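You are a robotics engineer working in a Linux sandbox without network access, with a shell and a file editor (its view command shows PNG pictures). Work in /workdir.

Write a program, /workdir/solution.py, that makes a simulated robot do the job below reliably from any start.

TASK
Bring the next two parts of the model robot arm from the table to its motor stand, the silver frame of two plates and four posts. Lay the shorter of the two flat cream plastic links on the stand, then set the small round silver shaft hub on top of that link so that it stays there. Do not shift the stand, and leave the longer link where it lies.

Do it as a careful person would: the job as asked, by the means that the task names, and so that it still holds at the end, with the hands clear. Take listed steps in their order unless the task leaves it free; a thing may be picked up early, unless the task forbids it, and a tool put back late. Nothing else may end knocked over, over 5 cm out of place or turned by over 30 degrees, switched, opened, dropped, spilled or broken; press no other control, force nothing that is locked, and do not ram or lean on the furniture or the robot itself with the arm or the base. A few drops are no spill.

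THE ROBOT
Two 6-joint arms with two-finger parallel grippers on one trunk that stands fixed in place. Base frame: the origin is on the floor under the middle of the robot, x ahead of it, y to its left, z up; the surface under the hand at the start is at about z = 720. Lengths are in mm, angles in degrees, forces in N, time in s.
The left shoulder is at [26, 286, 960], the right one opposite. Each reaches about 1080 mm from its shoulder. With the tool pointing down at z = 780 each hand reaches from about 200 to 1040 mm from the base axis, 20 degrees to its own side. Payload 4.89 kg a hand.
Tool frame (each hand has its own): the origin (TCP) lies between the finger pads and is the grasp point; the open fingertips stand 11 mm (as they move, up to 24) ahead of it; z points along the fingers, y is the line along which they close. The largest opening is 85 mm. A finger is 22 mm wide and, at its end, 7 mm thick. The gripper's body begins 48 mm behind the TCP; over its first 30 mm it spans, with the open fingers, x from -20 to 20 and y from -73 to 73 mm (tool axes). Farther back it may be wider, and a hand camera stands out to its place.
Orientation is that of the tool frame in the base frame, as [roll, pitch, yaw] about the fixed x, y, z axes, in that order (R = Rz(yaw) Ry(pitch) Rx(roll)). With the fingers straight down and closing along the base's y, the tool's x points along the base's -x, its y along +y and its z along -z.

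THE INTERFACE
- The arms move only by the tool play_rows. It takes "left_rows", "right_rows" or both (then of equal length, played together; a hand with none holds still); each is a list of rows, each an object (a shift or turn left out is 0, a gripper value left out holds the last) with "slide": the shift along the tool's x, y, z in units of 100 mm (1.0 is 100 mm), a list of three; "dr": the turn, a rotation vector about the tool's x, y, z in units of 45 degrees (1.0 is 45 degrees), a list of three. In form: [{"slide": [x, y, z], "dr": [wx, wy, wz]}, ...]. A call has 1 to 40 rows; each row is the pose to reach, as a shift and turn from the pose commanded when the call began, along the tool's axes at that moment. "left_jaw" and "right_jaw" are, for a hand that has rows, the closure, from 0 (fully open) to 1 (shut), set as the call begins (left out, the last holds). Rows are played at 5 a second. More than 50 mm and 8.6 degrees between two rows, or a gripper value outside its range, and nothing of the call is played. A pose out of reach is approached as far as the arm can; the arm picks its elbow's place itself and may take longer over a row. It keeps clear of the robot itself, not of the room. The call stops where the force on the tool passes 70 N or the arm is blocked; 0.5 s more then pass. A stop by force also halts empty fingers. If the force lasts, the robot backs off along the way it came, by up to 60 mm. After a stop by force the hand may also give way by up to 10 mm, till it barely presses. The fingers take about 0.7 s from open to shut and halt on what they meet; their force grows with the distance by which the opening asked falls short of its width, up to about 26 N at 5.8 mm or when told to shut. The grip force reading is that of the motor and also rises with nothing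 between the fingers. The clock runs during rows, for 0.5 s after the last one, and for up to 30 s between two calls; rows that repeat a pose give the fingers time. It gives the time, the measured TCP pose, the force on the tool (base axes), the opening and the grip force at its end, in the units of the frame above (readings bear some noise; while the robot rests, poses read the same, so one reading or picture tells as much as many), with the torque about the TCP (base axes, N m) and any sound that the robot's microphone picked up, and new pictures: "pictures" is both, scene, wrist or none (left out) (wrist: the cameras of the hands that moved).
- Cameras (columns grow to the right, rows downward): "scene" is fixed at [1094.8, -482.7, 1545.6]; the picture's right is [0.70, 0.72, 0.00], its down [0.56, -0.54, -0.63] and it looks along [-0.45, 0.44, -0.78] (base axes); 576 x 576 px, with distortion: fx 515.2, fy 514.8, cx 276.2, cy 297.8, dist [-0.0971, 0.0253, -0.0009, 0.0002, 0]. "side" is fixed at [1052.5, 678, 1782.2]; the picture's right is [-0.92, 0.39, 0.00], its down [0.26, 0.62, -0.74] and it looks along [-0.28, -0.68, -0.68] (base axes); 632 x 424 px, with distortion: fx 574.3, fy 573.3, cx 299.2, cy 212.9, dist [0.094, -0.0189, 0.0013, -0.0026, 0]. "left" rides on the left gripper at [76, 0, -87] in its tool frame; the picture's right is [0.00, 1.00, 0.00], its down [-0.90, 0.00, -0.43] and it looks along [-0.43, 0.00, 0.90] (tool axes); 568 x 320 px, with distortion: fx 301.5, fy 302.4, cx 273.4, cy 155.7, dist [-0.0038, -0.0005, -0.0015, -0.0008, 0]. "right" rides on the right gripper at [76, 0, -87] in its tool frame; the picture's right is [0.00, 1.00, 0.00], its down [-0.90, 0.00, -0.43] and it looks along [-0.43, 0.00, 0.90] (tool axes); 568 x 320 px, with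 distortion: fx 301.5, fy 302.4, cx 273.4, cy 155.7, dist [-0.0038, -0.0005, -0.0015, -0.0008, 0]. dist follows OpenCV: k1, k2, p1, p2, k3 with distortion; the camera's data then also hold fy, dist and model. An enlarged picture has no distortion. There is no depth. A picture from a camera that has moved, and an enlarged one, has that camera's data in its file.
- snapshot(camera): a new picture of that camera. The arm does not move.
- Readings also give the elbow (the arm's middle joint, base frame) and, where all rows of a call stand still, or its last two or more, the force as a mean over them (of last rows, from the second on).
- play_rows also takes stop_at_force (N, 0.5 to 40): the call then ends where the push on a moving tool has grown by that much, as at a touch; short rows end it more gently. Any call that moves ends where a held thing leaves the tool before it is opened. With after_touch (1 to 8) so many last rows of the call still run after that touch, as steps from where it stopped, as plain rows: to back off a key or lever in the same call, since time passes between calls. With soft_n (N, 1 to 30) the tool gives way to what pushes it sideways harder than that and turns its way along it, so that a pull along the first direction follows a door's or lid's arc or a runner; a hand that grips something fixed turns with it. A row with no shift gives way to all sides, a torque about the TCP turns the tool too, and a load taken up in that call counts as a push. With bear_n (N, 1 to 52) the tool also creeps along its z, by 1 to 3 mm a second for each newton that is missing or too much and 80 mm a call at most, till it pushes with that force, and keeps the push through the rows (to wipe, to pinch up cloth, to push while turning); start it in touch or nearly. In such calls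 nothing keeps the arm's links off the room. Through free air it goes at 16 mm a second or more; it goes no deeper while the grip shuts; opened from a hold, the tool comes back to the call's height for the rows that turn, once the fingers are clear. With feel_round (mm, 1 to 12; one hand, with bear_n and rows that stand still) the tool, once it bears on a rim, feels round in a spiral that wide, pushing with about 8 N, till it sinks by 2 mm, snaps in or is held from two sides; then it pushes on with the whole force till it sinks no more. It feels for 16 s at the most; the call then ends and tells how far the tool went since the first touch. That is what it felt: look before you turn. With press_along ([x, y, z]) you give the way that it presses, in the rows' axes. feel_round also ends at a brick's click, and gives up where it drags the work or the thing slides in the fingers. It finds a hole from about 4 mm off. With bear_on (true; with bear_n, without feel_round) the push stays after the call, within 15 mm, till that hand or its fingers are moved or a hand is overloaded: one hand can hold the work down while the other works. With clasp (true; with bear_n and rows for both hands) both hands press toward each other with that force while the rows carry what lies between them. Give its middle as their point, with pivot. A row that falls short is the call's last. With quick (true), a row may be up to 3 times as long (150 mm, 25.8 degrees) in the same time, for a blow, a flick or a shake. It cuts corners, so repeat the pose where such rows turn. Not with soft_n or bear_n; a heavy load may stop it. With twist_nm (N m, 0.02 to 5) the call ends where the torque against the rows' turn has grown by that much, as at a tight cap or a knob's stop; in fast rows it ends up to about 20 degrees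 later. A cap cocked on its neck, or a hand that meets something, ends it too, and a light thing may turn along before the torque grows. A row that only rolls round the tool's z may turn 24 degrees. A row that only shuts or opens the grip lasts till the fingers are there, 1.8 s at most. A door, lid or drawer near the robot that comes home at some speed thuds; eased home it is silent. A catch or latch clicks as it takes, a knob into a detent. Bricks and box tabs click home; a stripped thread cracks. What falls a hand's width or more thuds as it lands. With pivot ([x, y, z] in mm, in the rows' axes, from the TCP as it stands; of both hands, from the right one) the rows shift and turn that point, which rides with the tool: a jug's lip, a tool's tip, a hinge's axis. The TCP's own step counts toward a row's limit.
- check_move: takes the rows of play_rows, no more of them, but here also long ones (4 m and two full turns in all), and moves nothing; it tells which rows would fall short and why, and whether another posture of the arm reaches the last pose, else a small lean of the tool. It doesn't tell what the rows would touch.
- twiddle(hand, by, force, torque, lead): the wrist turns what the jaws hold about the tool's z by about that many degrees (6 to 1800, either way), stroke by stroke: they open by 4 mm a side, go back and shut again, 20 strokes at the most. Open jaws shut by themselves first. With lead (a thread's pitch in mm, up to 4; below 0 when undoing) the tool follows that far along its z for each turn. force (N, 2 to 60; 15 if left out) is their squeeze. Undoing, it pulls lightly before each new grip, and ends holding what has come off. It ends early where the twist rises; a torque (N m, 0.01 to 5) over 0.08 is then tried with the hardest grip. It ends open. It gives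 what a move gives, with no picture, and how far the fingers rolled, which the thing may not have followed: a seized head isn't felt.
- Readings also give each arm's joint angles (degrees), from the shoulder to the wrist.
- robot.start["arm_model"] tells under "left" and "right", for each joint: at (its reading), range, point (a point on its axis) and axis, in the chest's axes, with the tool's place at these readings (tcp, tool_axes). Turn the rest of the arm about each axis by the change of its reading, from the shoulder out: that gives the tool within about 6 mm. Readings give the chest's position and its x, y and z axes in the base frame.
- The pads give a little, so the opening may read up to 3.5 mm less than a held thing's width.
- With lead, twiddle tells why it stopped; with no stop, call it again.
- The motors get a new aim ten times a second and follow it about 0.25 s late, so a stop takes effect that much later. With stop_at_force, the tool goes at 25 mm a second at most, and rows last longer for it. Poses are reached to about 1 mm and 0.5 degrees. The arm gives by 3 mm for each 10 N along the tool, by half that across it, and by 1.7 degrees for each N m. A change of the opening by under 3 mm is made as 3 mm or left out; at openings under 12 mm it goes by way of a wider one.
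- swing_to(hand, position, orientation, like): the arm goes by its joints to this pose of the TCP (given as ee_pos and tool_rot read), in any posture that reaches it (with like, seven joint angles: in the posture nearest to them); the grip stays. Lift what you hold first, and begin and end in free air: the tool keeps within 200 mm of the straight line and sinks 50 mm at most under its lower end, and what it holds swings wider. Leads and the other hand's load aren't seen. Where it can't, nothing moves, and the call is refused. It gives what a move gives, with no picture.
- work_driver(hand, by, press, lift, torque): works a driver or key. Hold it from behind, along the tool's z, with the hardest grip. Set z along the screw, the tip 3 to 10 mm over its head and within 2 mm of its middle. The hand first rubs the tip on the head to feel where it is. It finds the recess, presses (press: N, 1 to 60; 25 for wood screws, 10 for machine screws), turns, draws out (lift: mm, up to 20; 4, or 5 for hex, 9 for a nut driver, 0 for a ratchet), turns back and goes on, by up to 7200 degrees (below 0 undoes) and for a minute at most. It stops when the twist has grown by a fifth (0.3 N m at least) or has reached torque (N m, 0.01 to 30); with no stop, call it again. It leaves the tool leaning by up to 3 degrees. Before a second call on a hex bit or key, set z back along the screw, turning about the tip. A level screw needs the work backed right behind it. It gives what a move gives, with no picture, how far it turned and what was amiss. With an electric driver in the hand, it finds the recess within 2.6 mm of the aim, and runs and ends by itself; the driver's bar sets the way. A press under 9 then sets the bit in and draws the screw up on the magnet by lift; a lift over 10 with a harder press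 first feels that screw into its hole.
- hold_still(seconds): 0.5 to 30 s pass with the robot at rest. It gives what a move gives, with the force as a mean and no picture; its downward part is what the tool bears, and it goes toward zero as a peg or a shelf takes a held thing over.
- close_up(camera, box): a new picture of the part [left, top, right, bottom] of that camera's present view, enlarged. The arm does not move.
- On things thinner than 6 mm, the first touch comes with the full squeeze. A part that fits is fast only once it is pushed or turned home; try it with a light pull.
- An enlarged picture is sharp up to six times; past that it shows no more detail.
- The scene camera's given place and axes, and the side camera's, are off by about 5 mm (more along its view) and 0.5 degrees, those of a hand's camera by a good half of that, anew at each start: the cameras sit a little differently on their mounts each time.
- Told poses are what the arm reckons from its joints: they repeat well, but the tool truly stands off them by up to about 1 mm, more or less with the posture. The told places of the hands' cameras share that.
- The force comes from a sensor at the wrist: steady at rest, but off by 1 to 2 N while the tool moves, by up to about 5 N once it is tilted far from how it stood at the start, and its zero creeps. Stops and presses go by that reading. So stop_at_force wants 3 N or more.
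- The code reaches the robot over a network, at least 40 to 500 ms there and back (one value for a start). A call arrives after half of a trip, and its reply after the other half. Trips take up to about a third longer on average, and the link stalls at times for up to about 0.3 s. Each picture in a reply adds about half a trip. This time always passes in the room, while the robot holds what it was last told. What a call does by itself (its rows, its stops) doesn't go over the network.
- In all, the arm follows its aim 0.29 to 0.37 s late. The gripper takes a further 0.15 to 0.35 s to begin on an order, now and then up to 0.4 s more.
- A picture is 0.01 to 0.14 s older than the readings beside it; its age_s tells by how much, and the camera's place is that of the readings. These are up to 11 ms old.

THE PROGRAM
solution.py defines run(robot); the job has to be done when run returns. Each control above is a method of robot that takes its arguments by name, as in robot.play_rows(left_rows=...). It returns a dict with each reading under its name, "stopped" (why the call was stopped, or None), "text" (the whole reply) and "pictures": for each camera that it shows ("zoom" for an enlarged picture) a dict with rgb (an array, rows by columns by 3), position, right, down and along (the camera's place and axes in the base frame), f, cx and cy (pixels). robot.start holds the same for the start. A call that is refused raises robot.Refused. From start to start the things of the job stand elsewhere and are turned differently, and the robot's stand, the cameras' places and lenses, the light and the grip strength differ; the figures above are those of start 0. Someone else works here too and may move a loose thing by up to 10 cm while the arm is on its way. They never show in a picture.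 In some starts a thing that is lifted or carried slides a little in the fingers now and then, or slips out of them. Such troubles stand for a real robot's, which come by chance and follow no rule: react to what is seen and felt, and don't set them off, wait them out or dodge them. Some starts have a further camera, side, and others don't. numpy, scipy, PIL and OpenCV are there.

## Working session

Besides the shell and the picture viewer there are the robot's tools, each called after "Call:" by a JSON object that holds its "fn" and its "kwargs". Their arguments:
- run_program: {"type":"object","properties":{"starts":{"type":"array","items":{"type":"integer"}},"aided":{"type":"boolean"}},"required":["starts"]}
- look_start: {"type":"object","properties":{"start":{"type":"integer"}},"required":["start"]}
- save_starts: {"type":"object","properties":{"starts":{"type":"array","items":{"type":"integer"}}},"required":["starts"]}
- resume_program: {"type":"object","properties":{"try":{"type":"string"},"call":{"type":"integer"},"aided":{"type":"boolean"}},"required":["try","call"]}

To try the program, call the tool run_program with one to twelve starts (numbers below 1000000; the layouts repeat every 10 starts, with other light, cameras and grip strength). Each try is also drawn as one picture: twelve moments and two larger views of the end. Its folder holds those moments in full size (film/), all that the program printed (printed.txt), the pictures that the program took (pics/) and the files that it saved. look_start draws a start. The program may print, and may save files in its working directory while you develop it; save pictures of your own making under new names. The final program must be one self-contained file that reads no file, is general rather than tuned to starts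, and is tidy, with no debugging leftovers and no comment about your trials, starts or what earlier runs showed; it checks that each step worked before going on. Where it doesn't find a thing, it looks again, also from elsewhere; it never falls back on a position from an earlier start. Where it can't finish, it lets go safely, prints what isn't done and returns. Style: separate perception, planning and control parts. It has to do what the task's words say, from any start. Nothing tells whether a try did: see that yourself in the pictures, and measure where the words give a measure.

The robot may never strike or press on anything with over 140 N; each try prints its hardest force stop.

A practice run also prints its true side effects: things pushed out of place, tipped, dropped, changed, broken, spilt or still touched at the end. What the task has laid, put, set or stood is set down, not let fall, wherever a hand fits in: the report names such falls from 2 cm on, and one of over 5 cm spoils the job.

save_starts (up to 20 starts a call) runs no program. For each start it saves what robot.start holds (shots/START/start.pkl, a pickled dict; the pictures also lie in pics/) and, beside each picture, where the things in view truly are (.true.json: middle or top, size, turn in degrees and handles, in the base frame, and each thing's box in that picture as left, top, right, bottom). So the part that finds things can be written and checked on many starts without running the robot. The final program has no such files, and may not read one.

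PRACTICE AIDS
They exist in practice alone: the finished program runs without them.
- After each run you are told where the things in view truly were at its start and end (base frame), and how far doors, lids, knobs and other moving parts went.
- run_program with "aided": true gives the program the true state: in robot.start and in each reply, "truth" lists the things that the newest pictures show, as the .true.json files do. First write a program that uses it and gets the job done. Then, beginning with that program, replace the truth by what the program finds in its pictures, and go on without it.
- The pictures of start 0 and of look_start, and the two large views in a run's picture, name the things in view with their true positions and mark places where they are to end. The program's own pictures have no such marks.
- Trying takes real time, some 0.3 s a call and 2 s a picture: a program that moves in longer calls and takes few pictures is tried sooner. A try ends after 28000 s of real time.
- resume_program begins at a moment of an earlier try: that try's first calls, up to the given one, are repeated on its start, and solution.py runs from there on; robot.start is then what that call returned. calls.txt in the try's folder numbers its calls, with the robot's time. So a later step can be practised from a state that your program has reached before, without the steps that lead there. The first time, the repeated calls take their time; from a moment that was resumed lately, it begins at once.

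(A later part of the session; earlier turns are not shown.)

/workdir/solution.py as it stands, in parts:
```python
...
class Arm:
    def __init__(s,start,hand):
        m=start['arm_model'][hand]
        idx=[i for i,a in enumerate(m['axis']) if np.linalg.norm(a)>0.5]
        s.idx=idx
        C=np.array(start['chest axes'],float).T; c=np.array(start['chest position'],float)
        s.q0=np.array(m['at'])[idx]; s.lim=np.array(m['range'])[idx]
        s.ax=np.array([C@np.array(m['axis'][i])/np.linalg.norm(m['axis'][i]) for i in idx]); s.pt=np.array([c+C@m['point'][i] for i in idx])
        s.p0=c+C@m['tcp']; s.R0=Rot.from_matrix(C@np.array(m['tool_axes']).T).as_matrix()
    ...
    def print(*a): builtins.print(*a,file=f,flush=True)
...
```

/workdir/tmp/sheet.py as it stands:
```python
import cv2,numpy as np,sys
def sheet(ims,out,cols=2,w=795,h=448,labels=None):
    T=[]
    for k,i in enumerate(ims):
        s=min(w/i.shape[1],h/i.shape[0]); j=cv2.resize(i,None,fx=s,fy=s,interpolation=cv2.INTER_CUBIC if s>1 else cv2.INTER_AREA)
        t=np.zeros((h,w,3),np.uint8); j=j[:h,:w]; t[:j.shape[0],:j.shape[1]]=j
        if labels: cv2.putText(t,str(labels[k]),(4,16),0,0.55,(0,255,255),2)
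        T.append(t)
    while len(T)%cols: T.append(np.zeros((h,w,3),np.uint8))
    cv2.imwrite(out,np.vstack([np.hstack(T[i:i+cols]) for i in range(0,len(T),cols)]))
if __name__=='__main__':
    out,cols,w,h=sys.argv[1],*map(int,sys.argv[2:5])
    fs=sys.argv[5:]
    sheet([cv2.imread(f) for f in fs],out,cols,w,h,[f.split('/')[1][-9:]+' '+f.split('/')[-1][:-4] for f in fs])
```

View /workdir/tmp/a.png

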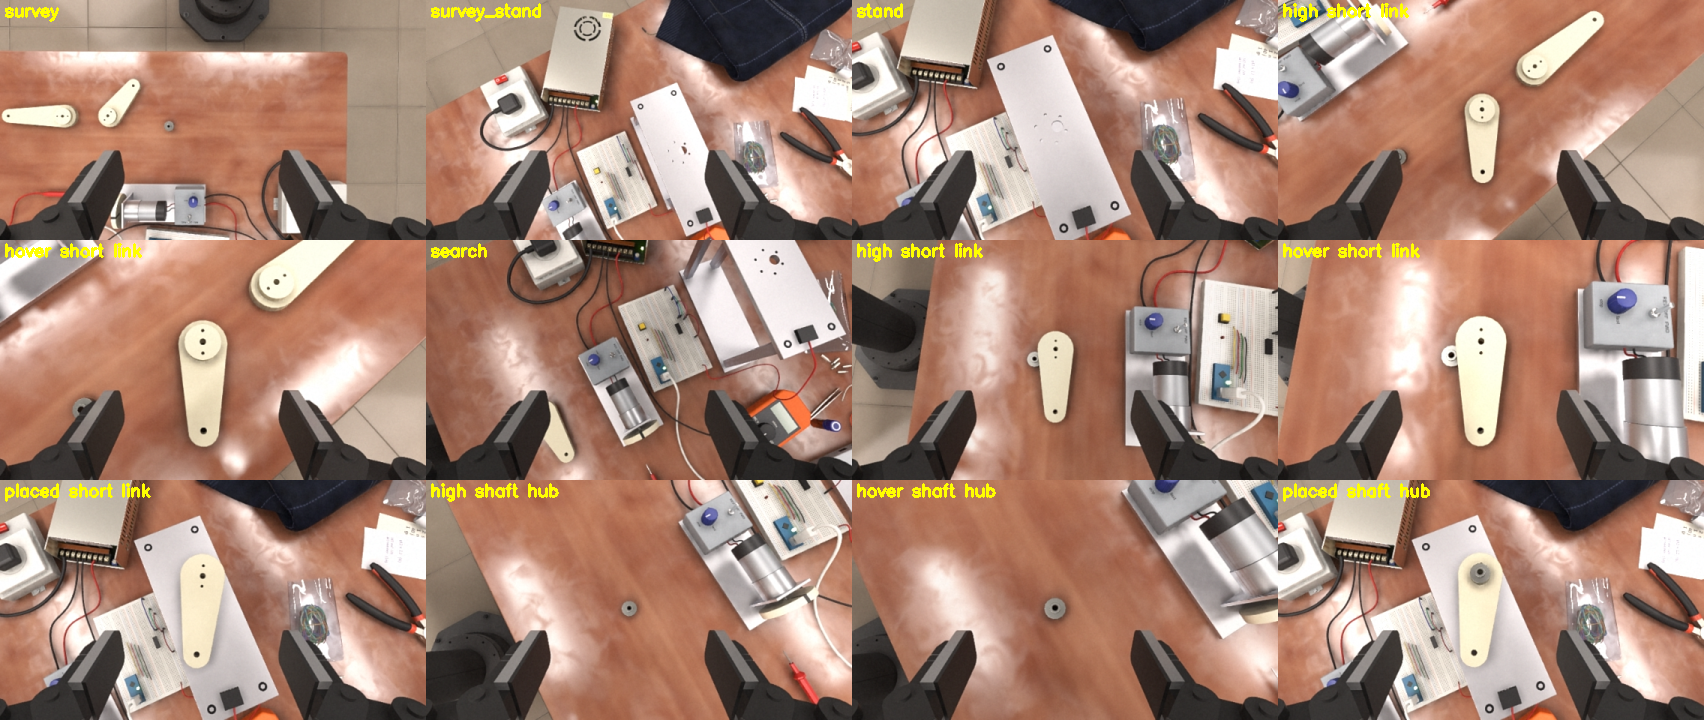

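View /workdir/tmp/b.png

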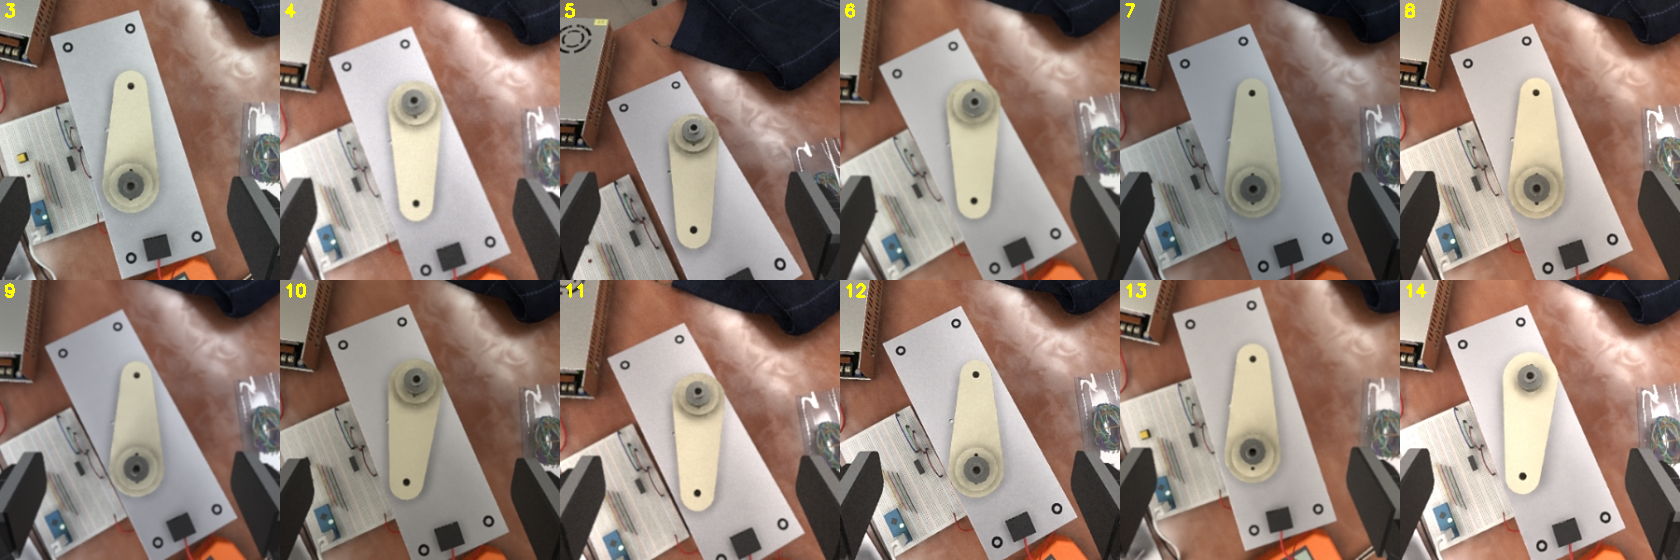

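```bash
cd /workdir
mkdir -p src; cat > src/p0_head.py <<'EOF'
"""Lay the short link on the motor stand, then set the shaft hub on the link's boss.

Perception fits edge models of the parts to the hand camera's pictures, planning turns their poses into
tool poses that the arm reaches, control moves the arm, and the job checks and repeats the steps.
Lengths are in mm and angles in degrees, in the robot's base frame.
"""
from dataclasses import dataclass

import cv2
import numpy as np
from scipy.spatial.transform import Rotation

X, Y, UP = np.eye(3)
TABLE_Z = 720.0

# The link's frame lies on its flat face, with x from the boss to the small end and z through the boss.
LINK_THICKNESS, LINK_HEIGHT = 9.0, 17.0
BOSS_X, BOSS_RADIUS, BIG_RADIUS = -33.0, 16.0, 22.0
END_X, END_RADIUS = 42.0, 13.0
LONG_END_X = 77.0
LINK_BALANCE_X = -9.0
# The hub's frame lies on its flange's free face, with z through the collar.
FLANGE_RADIUS, FLANGE_HEIGHT, COLLAR_RADIUS, HUB_HEIGHT, BORE_RADIUS = 10.0, 8.0, 5.0, 12.0, 3.0
# The stand's frame lies in the middle of its top plate, with x along it.
PLATE_HALF, SCREW_AT, STAND_HEIGHT = np.array([101.5, 38.5]), np.array([88.0, 27.0]), 159.0


# ---------------------------------------------------------------- geometry

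def heading(azimuth):
    """Level unit vector(s) at this azimuth."""
    a = np.radians(azimuth)
    return np.stack([np.cos(a), np.sin(a), np.zeros_like(a)], -1)


def azimuth_of(vector):
    return float(np.degrees(np.arctan2(vector[1], vector[0])))


def wrap(angle, period=360.0):
    return (angle + period / 2) % period - period / 2


def unit(vector):
    return vector / (np.linalg.norm(vector, axis=-1, keepdims=True) + 1e-9)


def turned(yaw=0.0, pitch=0.0, roll=0.0):
    return Rotation.from_euler("xyz", [roll, pitch, yaw], degrees=True).as_matrix()


def level_distance(a, b):
    return float(np.linalg.norm(np.asarray(a)[:2] - np.asarray(b)[:2]))


def at_height(point, z):
    return np.array([point[0], point[1], z], float)


@dataclass
class Pose:
    """Origin p and axes R of a frame."""
    p: np.ndarray
    R: np.ndarray

    def __call__(self, points):
        return np.asarray(points, float) @ self.R.T + self.p

    def __matmul__(self, other):
        return Pose(self(other.p), self.R @ other.R)

    def inverse(self):
        return Pose(-self.R.T @ self.p, self.R.T)

    def shifted(self, shift):
        return Pose(self.p + shift, self.R)

    @property
    def yaw(self):
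        return azimuth_of(self.R[:, 0])

    @property
    def tilt(self):
        """Angle between the frame's z and the vertical."""
        return float(np.degrees(np.arccos(np.clip(self.R[2, 2], -1, 1))))


def finger_reach(opening):
    """How far the fingertips stand ahead of the TCP; they swing on a link of 57 mm."""
    return np.sqrt(57.15 ** 2 - (opening / 2 - 5.4) ** 2) - 32.5


def finger_boxes(opening):
    """Corners of boxes round the pads, fingers and knuckles, in the tool frame."""
    gap, tip = opening / 2, finger_reach(opening)
    spans = [(11, gap, gap + 7.5, tip - 38, tip), (14, gap + 6, gap + 17, tip - 45, tip - 7),
             (19, gap + 2, gap + 26, tip - 60, tip - 36), (19, gap + 20, 70, -62, tip - 50)]
    return [np.array([[x, side * y, z] for x in (-half, half) for y in (y0, y1) for z in (z0, z1)])
            for half, y0, y1, z0, z1 in spans for side in (-1, 1)]


EOF
cat > src/p1_perception.py <<'EOF'
# ---------------------------------------------------------------- perception: pictures

class View:
    """One picture with its camera. The hand's own fingers are masked out."""

    def __init__(self, picture, tool=None, opening=85.0):
        self.rgb = np.asarray(picture["rgb"], np.float32)
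        self.position = np.asarray(picture["position"], float)
        self.axes = np.array([picture["right"], picture["down"], picture["along"]], float).T
        self.focal = np.array([picture["f"], picture.get("fy", picture["f"])], float)
        self.centre = np.array([picture["cx"], picture["cy"]], float)
        self.distortion = picture.get("dist")
        self.clear = np.ones(self.rgb.shape[:2], np.uint8)
        self._fields = {}
        if tool is not None:
            for box in finger_boxes(opening):
                self.hide(tool(box))

    def hide(self, corners):
        hull = cv2.convexHull(np.clip(self.project(corners), -3000, 3000).round().astype(np.int32))
        cv2.fillConvexPoly(self.clear, hull, 0)
        cv2.polylines(self.clear, [hull], True, 0, 5)

    def project(self, points):
        local = (points - self.position) @ self.axes
        xy = local[..., :2] / np.maximum(local[..., 2:], 1.0)
        if self.distortion is not None:
            k1, k2, p1, p2, _ = self.distortion
            x, y = xy[..., 0], xy[..., 1]
            r2 = np.minimum(x * x + y * y, 2.0)
            gain = 1 + r2 * (k1 + k2 * r2) + 2 * (p1 * y + p2 * x) * (r2 < 2.0)
            xy = np.stack([x * gain + p2 * r2, y * gain + p1 * r2], -1)
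        return xy * self.focal + self.centre

    def pixels_per_mm(self, point):
        return self.focal[0] / max((point - self.position) @ self.axes[:, 2], 1.0)

    def slide_to(self, point, z):
        """The point at height z on the camera's ray through the given one."""
        ray = point - self.position
        return self.position + ray * (z - self.position[2]) / ray[2]

    def sample(self, image, pixels):
        grid = pixels.reshape(-1, pixels.shape[-2], 2).astype(np.float32)
        values = cv2.remap(image, grid, None, cv2.INTER_LINEAR)
        return values.reshape(pixels.shape[:-1] + image.shape[2:])

    def colours(self, points):
        return self.sample(self.rgb, self.project(points))

    def sees(self, points):
        return self.sample(self.clear, self.project(points)) > 0

    def field(self, blur):
        if blur not in self._fields:
            self._fields[blur] = edge_field(self.rgb, blur)
        return self._fields[blur]


def edge_field(rgb, blur):
    """Each pixel's edge direction as a doubled-angle vector; its length tends to 1 on a clear edge."""
    r, g, b = cv2.split(np.log(cv2.GaussianBlur(rgb, (0, 0), blur) + 30))
    cos2 = sin2 = 0
    for channel in ((r + g + b) / 3, r - g, (r + g) / 2 - b):
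        gx, gy = cv2.Scharr(channel, -1, 1, 0) / 32, cv2.Scharr(channel, -1, 0, 1) / 32
        cos2, sin2 = cos2 + gx * gx - gy * gy, sin2 + 2 * gx * gy
    strength = np.sqrt(np.hypot(cos2, sin2)) + 1e-6
    knee = 0.035 / np.hypot(blur, 1.0)
    gain = 1 / (strength * (strength + knee))
    return np.dstack([cos2 * gain, sin2 * gain]).astype(np.float32)


class TopView:
    """A picture laid flat on the level plane at height z: columns run along x, rows along y."""

    def __init__(self, view, z, low, high, step):
        self.low, self.step, self.z = np.array(low[:2], float), step, z
        xs, ys = np.meshgrid(np.arange(low[0], high[0], step), np.arange(low[1], high[1], step))
        pixels = view.project(np.dstack([xs, ys, np.full_like(xs, z)]))
        smooth = max(0.5 * step * view.pixels_per_mm(self.point(np.array(xs.shape[::-1]) / 2)), 0.3)
        self.rgb = view.sample(cv2.GaussianBlur(view.rgb, (0, 0), smooth), pixels)
        self.clear = cv2.erode(view.sample(view.clear, pixels), np.ones((5, 5), np.uint8))

    def point(self, cell):
        return np.append(self.low + self.step * np.asarray(cell, float), self.z)

    def field(self):
        return edge_field(self.rgb, 0.8) * self.clear[..., None]


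def peaks(score, count, spacing, floor):
    """Cells (column, row) of the highest maxima that lie well apart."""
    score, found = score.copy(), []
    for _ in range(count):
        _, top, _, cell = cv2.minMaxLoc(score)
        if top < floor:
            break
        found.append(cell)
        cv2.circle(score, cell, int(spacing), -1.0, -1)
    return found


# ---------------------------------------------------------------- perception: shapes

# Whether an edge shows when none, one or both of its two faces are turned to the camera.
RIDGE, CREASE, LIMB = (0, 1, 1), (0, 0, 1), (0, 1, 0)


class Shape:
    """Sample points on a part's edges, each with its direction and the normals of its two faces."""

    def __init__(self, middle, size):
        self.middle, self.size = np.array(middle, float), size
        self.points, self.tangents, self.faces_a, self.faces_b, self.shows = (np.zeros((0, 3)),) * 5

    def add(self, points, tangents, face_a, face_b, kind):
        for name, rows in zip(("points", "tangents", "faces_a", "faces_b", "shows"),
                              (points, tangents, face_a, face_b, kind)):
            setattr(self, name, np.vstack([getattr(self, name), np.broadcast_to(rows, points.shape)]))

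    def arc(self, centre, radius, face, count, kind=RIDGE, span=(0, 360), hole=False):
        """The edge between a level face and a round wall, or the rim of a hole in that face."""
        out = heading(span[0] + (span[1] - span[0]) * (np.arange(count) + 0.5) / count)
        self.add(np.add(centre, radius * out), np.cross(UP, out), face, face if hole else out, kind)

    def line(self, start, end, face_a, face_b, count, kind=RIDGE):
        along = np.subtract(end, start)
        self.add(start + np.outer((np.arange(count) + 0.5) / count, along), unit(along), face_a, face_b, kind)


def link_shape(end_x):
    shape = Shape([LINK_BALANCE_X, 0, LINK_THICKNESS], 50.0)
    flank = np.degrees(np.arccos((BIG_RADIUS - END_RADIUS) / (end_x - BOSS_X)))
    for z, face, count in ((LINK_THICKNESS, UP, 2), (0.0, -UP, 2)):
        big, small = np.array([BOSS_X, 0, z]), np.array([end_x, 0, z])
        shape.arc(big, BIG_RADIUS, face, 8 * count, span=(flank, 360 - flank))
        shape.arc(small, END_RADIUS, face, 7 * count, span=(-flank, flank))
        shape.arc(small, 2.8, face, 10, hole=True)
        for out in heading(np.array([flank, -flank])):
            shape.line(big + BIG_RADIUS * out, small + END_RADIUS * out, face, out, 7 * count)
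    shape.arc([BOSS_X, 0, LINK_HEIGHT], BOSS_RADIUS, UP, 24)
    for z, face in ((LINK_HEIGHT, UP), (0.0, -UP)):
        shape.arc([BOSS_X, 0, z], 2.8, face, 10, hole=True)
        for offset in (-10, 10):
            shape.arc([BOSS_X + offset, 0, z], 1.5, face, 4, hole=True)
    return shape


def hub_shape():
    shape = Shape([0, 0, HUB_HEIGHT / 2], FLANGE_RADIUS)
    shape.arc([0, 0, 0], FLANGE_RADIUS, -UP, 24)
    shape.arc([0, 0, FLANGE_HEIGHT], FLANGE_RADIUS, UP, 24)
    shape.arc([0, 0, HUB_HEIGHT], COLLAR_RADIUS, UP, 14)
    shape.arc([0, 0, HUB_HEIGHT], BORE_RADIUS, UP, 14, hole=True)
    shape.arc([0, 0, 0], BORE_RADIUS, -UP, 14, hole=True)
    for angle in np.arange(0.0, 360.0, 15.0):
        out, faces = heading(angle), heading(angle + np.array([-7.5, 7.5]))
        shape.line(FLANGE_RADIUS * out, FLANGE_RADIUS * out + FLANGE_HEIGHT * UP, *faces, 2, LIMB)
        shape.line(COLLAR_RADIUS * out + FLANGE_HEIGHT * UP, COLLAR_RADIUS * out + HUB_HEIGHT * UP, *faces, 1, LIMB)
    return shape


def stand_shape():
    shape = Shape([0, 0, 0], 90.0)
    signs = np.array([[1, 1], [-1, 1], [-1, -1], [1, -1]])
    corners = np.c_[signs * PLATE_HALF, np.zeros(4)]
    for start, end, count in zip(corners, np.roll(corners, -1, 0), (26, 14, 26, 14)):
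        shape.line(start, end, UP, UP, count)
    for screw in np.c_[signs * SCREW_AT, np.zeros(4)]:
        shape.arc(screw, 4.3, UP, 12, hole=True)
    return shape


LINK, LONG_LINK, HUB, STAND = link_shape(END_X), link_shape(LONG_END_X), hub_shape(), stand_shape()


# ---------------------------------------------------------------- perception: fitting

def edge_support(shape, origins, axes, views, blur_mm):
    """For each of many poses: how well the shape's showing edges lie on picture edges, from -1 to 1."""
    total = showing = seen = 1e-6
    for view in views:
        eye = np.einsum("ni,nij->nj", view.position - origins, axes)
        facing = sum((eye @ faces.T > np.sum(faces * shape.points, 1)).astype(int)
                     for faces in (shape.faces_a, shape.faces_b))
        shows = shape.shows[np.arange(len(shape.points)), facing]
        used = shows.any(0)
        points = shape.points[used] @ axes.transpose(0, 2, 1) + origins[:, None]
        pixels = view.project(points)
        along = unit(view.project(points + shape.tangents[used] @ axes.transpose(0, 2, 1)) - pixels)
        blur = float(np.clip(np.round(2 * blur_mm * view.pixels_per_mm(origins[0])) / 2, 0.7, 8))
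        field = view.sample(view.field(blur), pixels)
        match = (field[..., 0] * (along[..., 1] ** 2 - along[..., 0] ** 2)
                 - field[..., 1] * 2 * along[..., 0] * along[..., 1])
        weight = shows[:, used] * view.sample(view.clear, pixels)
        total, showing, seen = total + (match * weight).sum(1), showing + shows.sum(1), seen + weight.sum(1)
    return total / np.maximum(seen, 0.4 * showing)


def support(shape, pose, views):
    return float(edge_support(shape, pose.p[None], pose.R[None], views, 0.3)[0])


def fit(shape, pose, views, shift, turn=0.0, rise=0.0, rock=0.0, rounds=9):
    """The best supported pose near the given one, by a narrowing random search, and its support.

    shift and rise are the level and upright spreads of the search, turn and rock those of its turns
    about the vertical and about level axes.
    """
    random = np.random.default_rng(0)
    spread = np.array([shift, shift, rise, rock, rock, turn], float)
    count = 40 * np.count_nonzero(spread)
    mean, cloud, middle = np.zeros(6), np.diag(spread), pose(shape.middle)
    for k in range(rounds):
        steps = mean + random.standard_normal((count, len(cloud))) @ cloud
        steps[0] = mean
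        axes = Rotation.from_rotvec(steps[:, 3:], degrees=True).as_matrix() @ pose.R
        origins = middle + steps[:, :3] - axes @ shape.middle
        blur_mm = min(shift / 3, shape.size / 12) if k < rounds // 3 else 0.3
        order = np.argsort(-edge_support(shape, origins, axes, views, blur_mm))
        elite = steps[order[:count // 8]]
        mean = elite[:len(elite) // 2].mean(0)
        cloud = np.vstack([(elite - mean) / np.sqrt(len(elite)), np.diag(spread) * 0.4 * 0.7 ** k])
    best = Pose(origins[order[0]], axes[order[0]])
    return best, support(shape, best, views)


def outline_matches(shape, face_z, top, yaws, count, floor):
    """Upright poses at which the edges of the shape's face at face_z match the top view, best first."""
    on_face = (np.abs(shape.points[:, 2] - face_z) < 0.01) & (shape.faces_a[:, 2] > 0.5)
    points, tangents = shape.points[on_face] / top.step, shape.tangents[on_face]
    field = top.field()
    rows, columns = field.shape[:2]
    margin = int(np.abs(points).max() * 1.5) + 2
    cos2, sin2 = (np.pad(cv2.GaussianBlur(part, (0, 0), 0.6), margin) for part in cv2.split(field))
    best, best_yaw = np.full((rows, columns), -1.0, np.float32), np.zeros((rows, columns))
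    for yaw in yaws:
        score = np.zeros((rows, columns), np.float32)
        cells = (points @ turned(yaw).T).round().astype(int) + margin
        for (u, v, _), (tx, ty, _) in zip(cells, tangents @ turned(yaw).T):
            window = np.s_[v:v + rows, u:u + columns]
            cv2.scaleAdd(cos2[window], (ty * ty - tx * tx) / len(cells), score, score)
            cv2.scaleAdd(sin2[window], -2 * tx * ty / len(cells), score, score)
        best_yaw[score > best] = yaw
        best = np.maximum(best, score)
    return [Pose(top.point(cell) - face_z * UP, turned(best_yaw[cell[::-1]]))
            for cell in peaks(best, count, 0.8 * shape.size / top.step, floor)]


EOF
cat > tmp/common.py <<'EOF'
import sys,pickle,glob,time,numpy as np,cv2
sys.path.insert(0,'/workdir/tmp')
from sheet import sheet
src=''.join(open(f).read() for f in sorted(glob.glob('/workdir/src/p*.py')))
exec(compile(src,'/workdir/tmp/all.py','exec')); open('/workdir/tmp/all.py','w').write(src)
np.set_printoptions(precision=1,suppress=True)
def toolof(r): return Pose(np.array(r['right_ee_pos']),Rotation.from_euler('xyz',r['right_tool_rot'],degrees=True).as_matrix())
def viewof(r): return View(r['pictures']['right'],toolof(r),r['right_opening'])
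def truthof(r,name):
    t=[t for t in r['truth'] if t['name']==name]
    if not t: return None
    t=t[0]; c=np.array(t['centre'],float)
    if name=='motor stand': return Pose(at_height(c,879),turned(t['yaw']))
    if t['tilt']>20: return None
    return Pose(at_height(c,t['foot_top_z'][0]),turned(t['yaw']))
def draw(view,items,scale=2):
    im=view.rgb[:,:,::-1].astype(np.uint8).copy(); im[view.clear==0]=im[view.clear==0]//2+np.array([0,0,60],np.uint8)
    im=cv2.resize(im,None,fx=scale,fy=scale,interpolation=cv2.INTER_CUBIC)
    for shape,pose,col in items:
        eye=pose.inverse()(view.position)
        facing=sum((f@eye>np.sum(f*shape.points,1)).astype(int) for f in (shape.faces_a,shape.faces_b))
        sh=shape.shows[np.arange(len(facing)),facing]>0
        for u in (view.project(pose(shape.points[sh]))+.5)*scale-.5: cv2.circle(im,tuple(np.clip(u*8,-9999,99999).round().astype(int)),10,col,-1,cv2.LINE_AA,3)
    return im
EOF
cat > tmp/t1.py <<'EOF'
from common import *
ims=[];lab=[]
for s in range(3,15):
    L=pickle.load(open(f'/workdir/runs/005_start{s}/log.pkl','rb')); out=[]; seen=set()
    for r in L:
        for tag,name,shape in (('stand','motor stand',STAND),('hover short link','short link',LINK),('lifted short link','short link',LINK),('placed short link','short link',LINK),('hover shaft hub','shaft hub',HUB),('lifted shaft hub','shaft hub',HUB),('placed shaft hub','shaft hub',HUB)):
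            if r['tag']!=tag or tag in seen: continue
            seen.add(tag); T=truthof(r,name)
            if T is None: continue
            v=viewof(r); t0=time.time()
            P,sc=fit(shape,T,[v],3,3 if shape is not HUB else 0)
            h=unit(at_height(toolof(r).R[:,0],0)); d=P.p-T.p
            out.append('%4.1f %4.1f %.2f|'%(d@h,d@np.cross(UP,h),sc))
            if s==5: ims.append(draw(v,[(shape,P,(0,255,0))])); lab.append(tag)
    print(s,' '.join(out),'%.2fs'%(time.time()-t0))
sheet(ims[:6],'/workdir/tmp/a.png',2,850,480,lab)
EOF
cd tmp; python3 t1.py
```

```text
3 -0.1  3.5 0.77| -0.5  2.5 0.82| -1.4  2.3 0.63| -0.5  3.3 0.72| -0.5  4.0 0.69| -1.6  3.3 0.70| -0.3  3.5 0.59| 0.02s
4 -2.1 -0.1 0.80| -2.0 -1.1 0.82| -2.6 -0.5 0.78| -3.0 -0.1 0.72| -2.0  0.2 0.69| -2.7  0.6 0.63| -2.2  0.0 0.52| 0.02s
5  1.1 -0.3 0.84|  2.2 -0.1 0.80|  0.3 -0.1 0.67|  0.9 -0.7 0.67|  1.4 -0.5 0.68|  1.9 -0.7 0.53|  0.9 -0.7 0.55| 0.02s
6 -1.4 -0.4 0.83| -2.0 -0.1 0.82| -1.8  0.1 0.81| -1.0 -0.3 0.72| -1.2 -0.0 0.70| -1.0  0.1 0.66| -1.3 -0.7 0.53| 0.02s
7  1.5  2.3 0.85|  1.5  2.4 0.86|  1.2  2.2 0.81|  1.0  1.7 0.72|  1.4  2.2 0.70|  0.6  2.4 0.60|  1.5  1.7 0.58| 0.02s
8  0.1 -2.9 0.80|  0.7 -2.6 0.82| -0.6 -2.1 0.57|  0.6 -2.1 0.72|  0.7 -2.2 0.72| -0.1 -2.2 0.69|  0.7 -2.3 0.62| 0.02s
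9 -3.9 -3.4 0.54| -0.8 -1.3 0.68| -2.5 -1.8 0.48| -0.9 -3.0 0.57| -1.3 -2.3 0.69| -0.0 -2.2 0.47| -0.2 -2.1 0.54| 0.02s
10 -0.9  2.3 0.70| -1.0  2.1 0.80| -1.3  1.7 0.79| -0.2  2.1 0.73| -0.9  2.1 0.74| -1.8  1.6 0.64| -0.6  1.9 0.57| 0.02s
11 -0.6 -3.9 0.89| -1.8 -3.9 0.80| -1.8 -4.3 0.72| -0.8 -4.3 0.73| -0.3 -3.2 0.69| -0.3 -3.9 0.57| -0.8 -4.4 0.50| 0.02s
12  2.2 -0.7 0.72|  2.0 -1.2 0.82|  2.1 -1.5 0.54|  2.4 -0.5 0.68|  1.4 -0.7 0.69|  1.1 -1.2 0.48|  1.4 -1.1 0.62| 0.02s
13  3.2  0.9 0.86|  1.5  0.9 0.84|  2.5  0.7 0.69|  2.9  1.2 0.71|  2.5  1.0 0.69|  2.8  0.7 0.61|  3.1  1.1 0.63| 0.02s
14  1.8  4.0 0.84|  1.0  1.5 0.85|  1.0  1.3 0.78|  1.0  3.6 0.71|  0.9  3.6 0.60|  1.4  3.3 0.59| 0.02s
```

View /workdir/tmp/a.png

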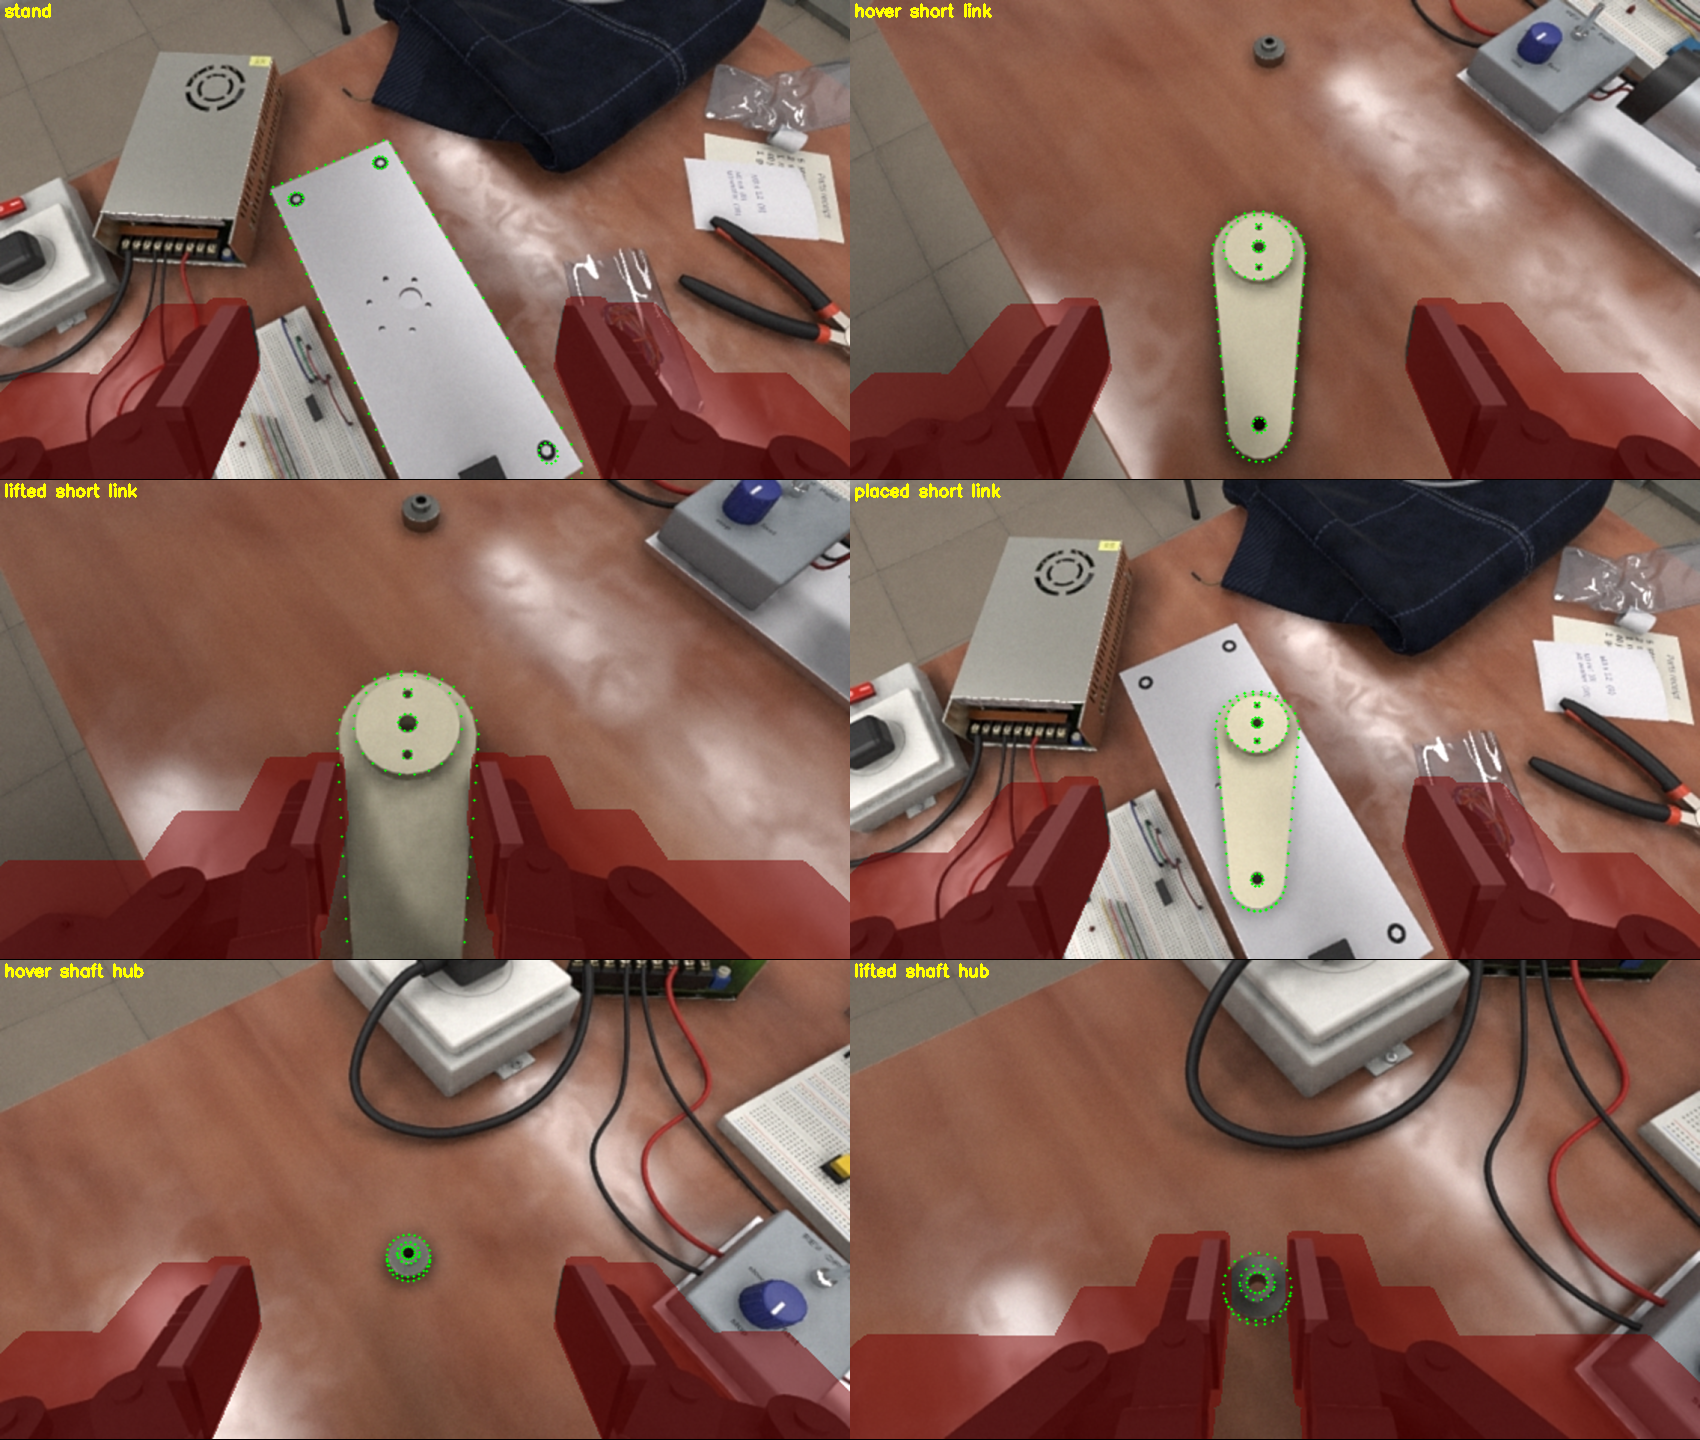

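```bash
cd /workdir; cat > tmp/t2.py <<'EOF'
from common import *
def pad_shape(opening,th=7.0,half=11.0,ln=37.5):
    shape=Shape([0,0,0],20.0); tip=finger_reach(opening)
    for side in (-1,1):
        inner,outer=side*opening/2,side*(opening/2+th)
        for a,b,n in (([half,inner,tip],[half,inner,tip-ln],10),([half,outer,tip],[half,outer,tip-ln],10),([half,inner,tip],[half,outer,tip],6),([half,inner,tip],[-half,inner,tip],12),([-half,inner,tip],[-half,inner,tip-25],12),([half,inner,tip-ln],[half,outer,tip-ln],4)):
            shape.line(np.array(a),np.array(b),X,X,n)
    return shape
ims=[];lab=[]
for s in range(3,15):
    L=pickle.load(open(f'/workdir/runs/005_start{s}/log.pkl','rb')); out=[]; seen=set()
    offs=[]
    for r in L[:3]:
        v=View(r['pictures']['right']); T=toolof(r); sh=pad_shape(r['right_opening'])
        P,sc=fit(sh,T,[v],3,rise=3,rounds=12); offs.append(T.R.T@(T.p-P.p))
        if s in(5,9) and len(offs)==1: ims.append(draw(v,[(sh,P,(0,255,0))],4)[760:,300:1000])
    off=np.median(offs,0)
    for r in L:
        for tag,name,shape in (('stand','motor stand',STAND),('hover short link','short link',LINK),('placed short link','short link',LINK),('hover shaft hub','shaft hub',HUB),('lifted shaft hub','shaft hub',HUB)):
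            if r['tag']!=tag or tag in seen: continue
            seen.add(tag); T=truthof(r,name)
            if T is None: continue
            r['pictures']['right']['position']=r['pictures']['right']['position']+toolof(r).R@off
            v=viewof(r)
            P,sc=fit(shape,T,[v],3,3 if shape is not HUB else 0,rise=3 if shape is not HUB else 0)
            h=unit(at_height(toolof(r).R[:,0],0)); d=P.p-T.p
            out.append('%4.1f %4.1f %4.1f %.2f|'%(d@h,d@np.cross(UP,h),d[2],sc))
    print(s,off,np.ptp(offs,axis=0).max().round(1),' '.join(out))
sheet(ims,'/workdir/tmp/a.png',2,700,520)
EOF
cd tmp; python3 t2.py
```

```text
3 [0.1 2.1 4.4] 1.0  2.4  1.3 -1.6 0.86|  1.8  0.3 -1.2 0.86|  1.9  1.1 -1.9 0.74|  1.7  1.9  0.0 0.69|  1.2  1.1  0.0 0.61|
4 [1.2 0.5 4.7] 1.5  1.7 -0.6 -1.4 0.84|  1.5 -1.6 -1.7 0.83|  0.7 -0.6 -2.4 0.72|  1.4 -0.3  0.0 0.69|  1.1  0.2  0.0 0.58|
5 [ 2.6  0.  -1.9] 1.4  2.5 -0.1  0.9 0.89|  3.2 -0.1 -0.0 0.85|  2.4 -0.7 -0.9 0.75|  2.5 -0.5  0.0 0.69|  2.8 -0.8  0.0 0.60|
6 [ 1.  -0.2  3.9] 1.3  1.6 -0.1 -1.8 0.84|  0.9  0.1 -1.8 0.82|  2.1 -0.1 -2.7 0.72|  1.5  0.1  0.0 0.69|  2.3  0.3  0.0 0.63|
7 [-0.3  1.7  2.2] 1.6  2.6  0.6 -1.2 0.86|  2.5  0.7 -1.2 0.86|  2.0  0.0 -1.9 0.72|  2.2  0.5  0.0 0.70|  1.6  0.6  0.0 0.55|
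8 [-2.4 -2.5  4.6] 1.5  1.0 -0.3 -2.8 0.87|  1.1 -0.0 -2.0 0.87|  1.2  0.3 -3.2 0.74|  0.8  0.4  0.0 0.70|  1.1  0.4  0.0 0.63|
9 [ 3.8 -1.7 -2.4] 3.5  0.5 -0.5 -2.3 0.85|  1.4  0.3 -1.9 0.84|  0.7 -1.1 -2.9 0.71|  0.9 -0.7  0.0 0.70|  1.6 -1.0  0.0 0.59|
10 [-0.1  1.2  5.5] 1.5  1.8  1.1 -0.4 0.86|  1.8  1.0 -1.5 0.85|  2.5  1.0 -1.9 0.75|  1.8  0.9  0.0 0.73|  1.5  0.5  0.0 0.57|
11 [ 1.4 -3.1  2.2] 1.2  1.9 -0.9 -1.2 0.89|  0.9 -0.8 -2.2 0.81|  2.1 -1.3 -2.5 0.74|  2.0 -0.1  0.0 0.69|  2.1  0.0  0.0 0.60|
12 [ 1.9 -1.6 -1. ] 1.4  3.2  0.7 -1.6 0.88|  3.2  0.4 -1.2 0.87|  3.4  1.2 -1.5 0.72|  2.6  0.8  0.0 0.70|  2.1  0.4  0.0 0.57|
13 [-0.1  0.3 -1. ] 2.5  2.6  0.6  0.1 0.86|  1.0  0.7 -0.5 0.84|  2.3  1.0 -1.0 0.72|  1.9  0.7  0.0 0.69|  2.2  0.4  0.0 0.63|
14 [-0.9  2.6  1.3] 2.0  1.9  1.4 -2.9 0.87|  1.2 -1.0 -2.5 0.85|  0.9  0.9  0.0 0.70|  1.0  0.7  0.0 0.58|
```

View /workdir/tmp/a.png

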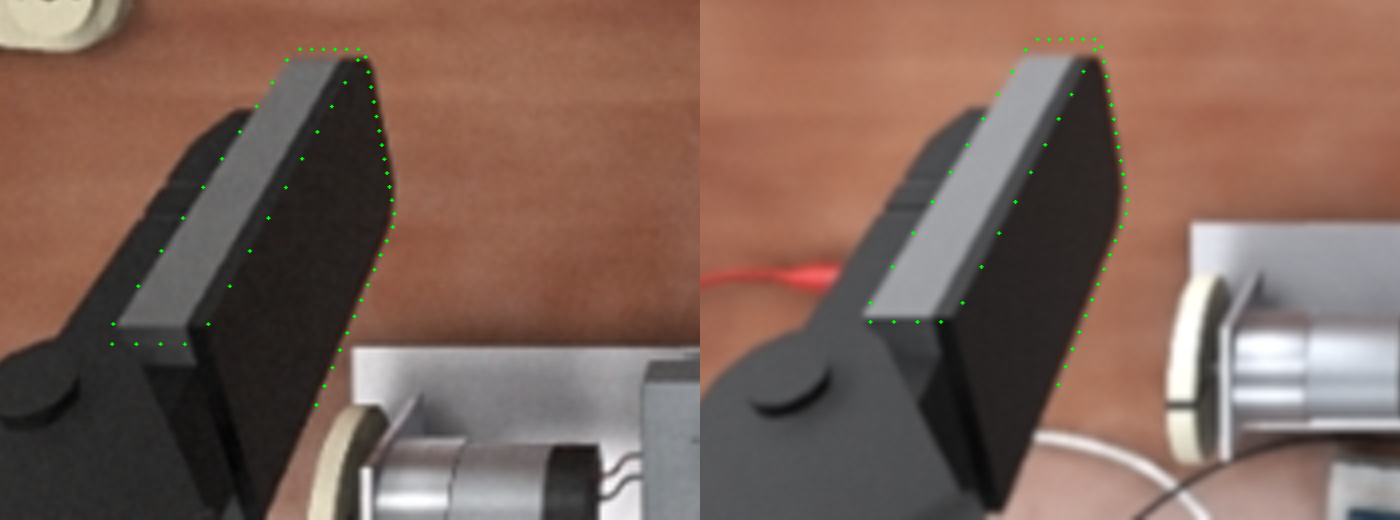

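```bash
cd /workdir; ls; ls src tmp runs
```

```text
pics
runs
shots
solution.py
src
start0
tmp
runs:
002_start0
003_start0
004_start0
004_start1
004_start2
004_start3
005_start10
005_start11
005_start12
005_start13
005_start14
005_start3
005_start4
005_start5
005_start6
005_start7
005_start8
005_start9

src:
p0_head.py
p1_perception.py

tmp:
a.png
aided1.py
all.py
b.png
camu.py
common.py
kin.py
scene_a.png
scene_b.png
sheet.py
show.py
slide.py
t1.py
t2.py
```

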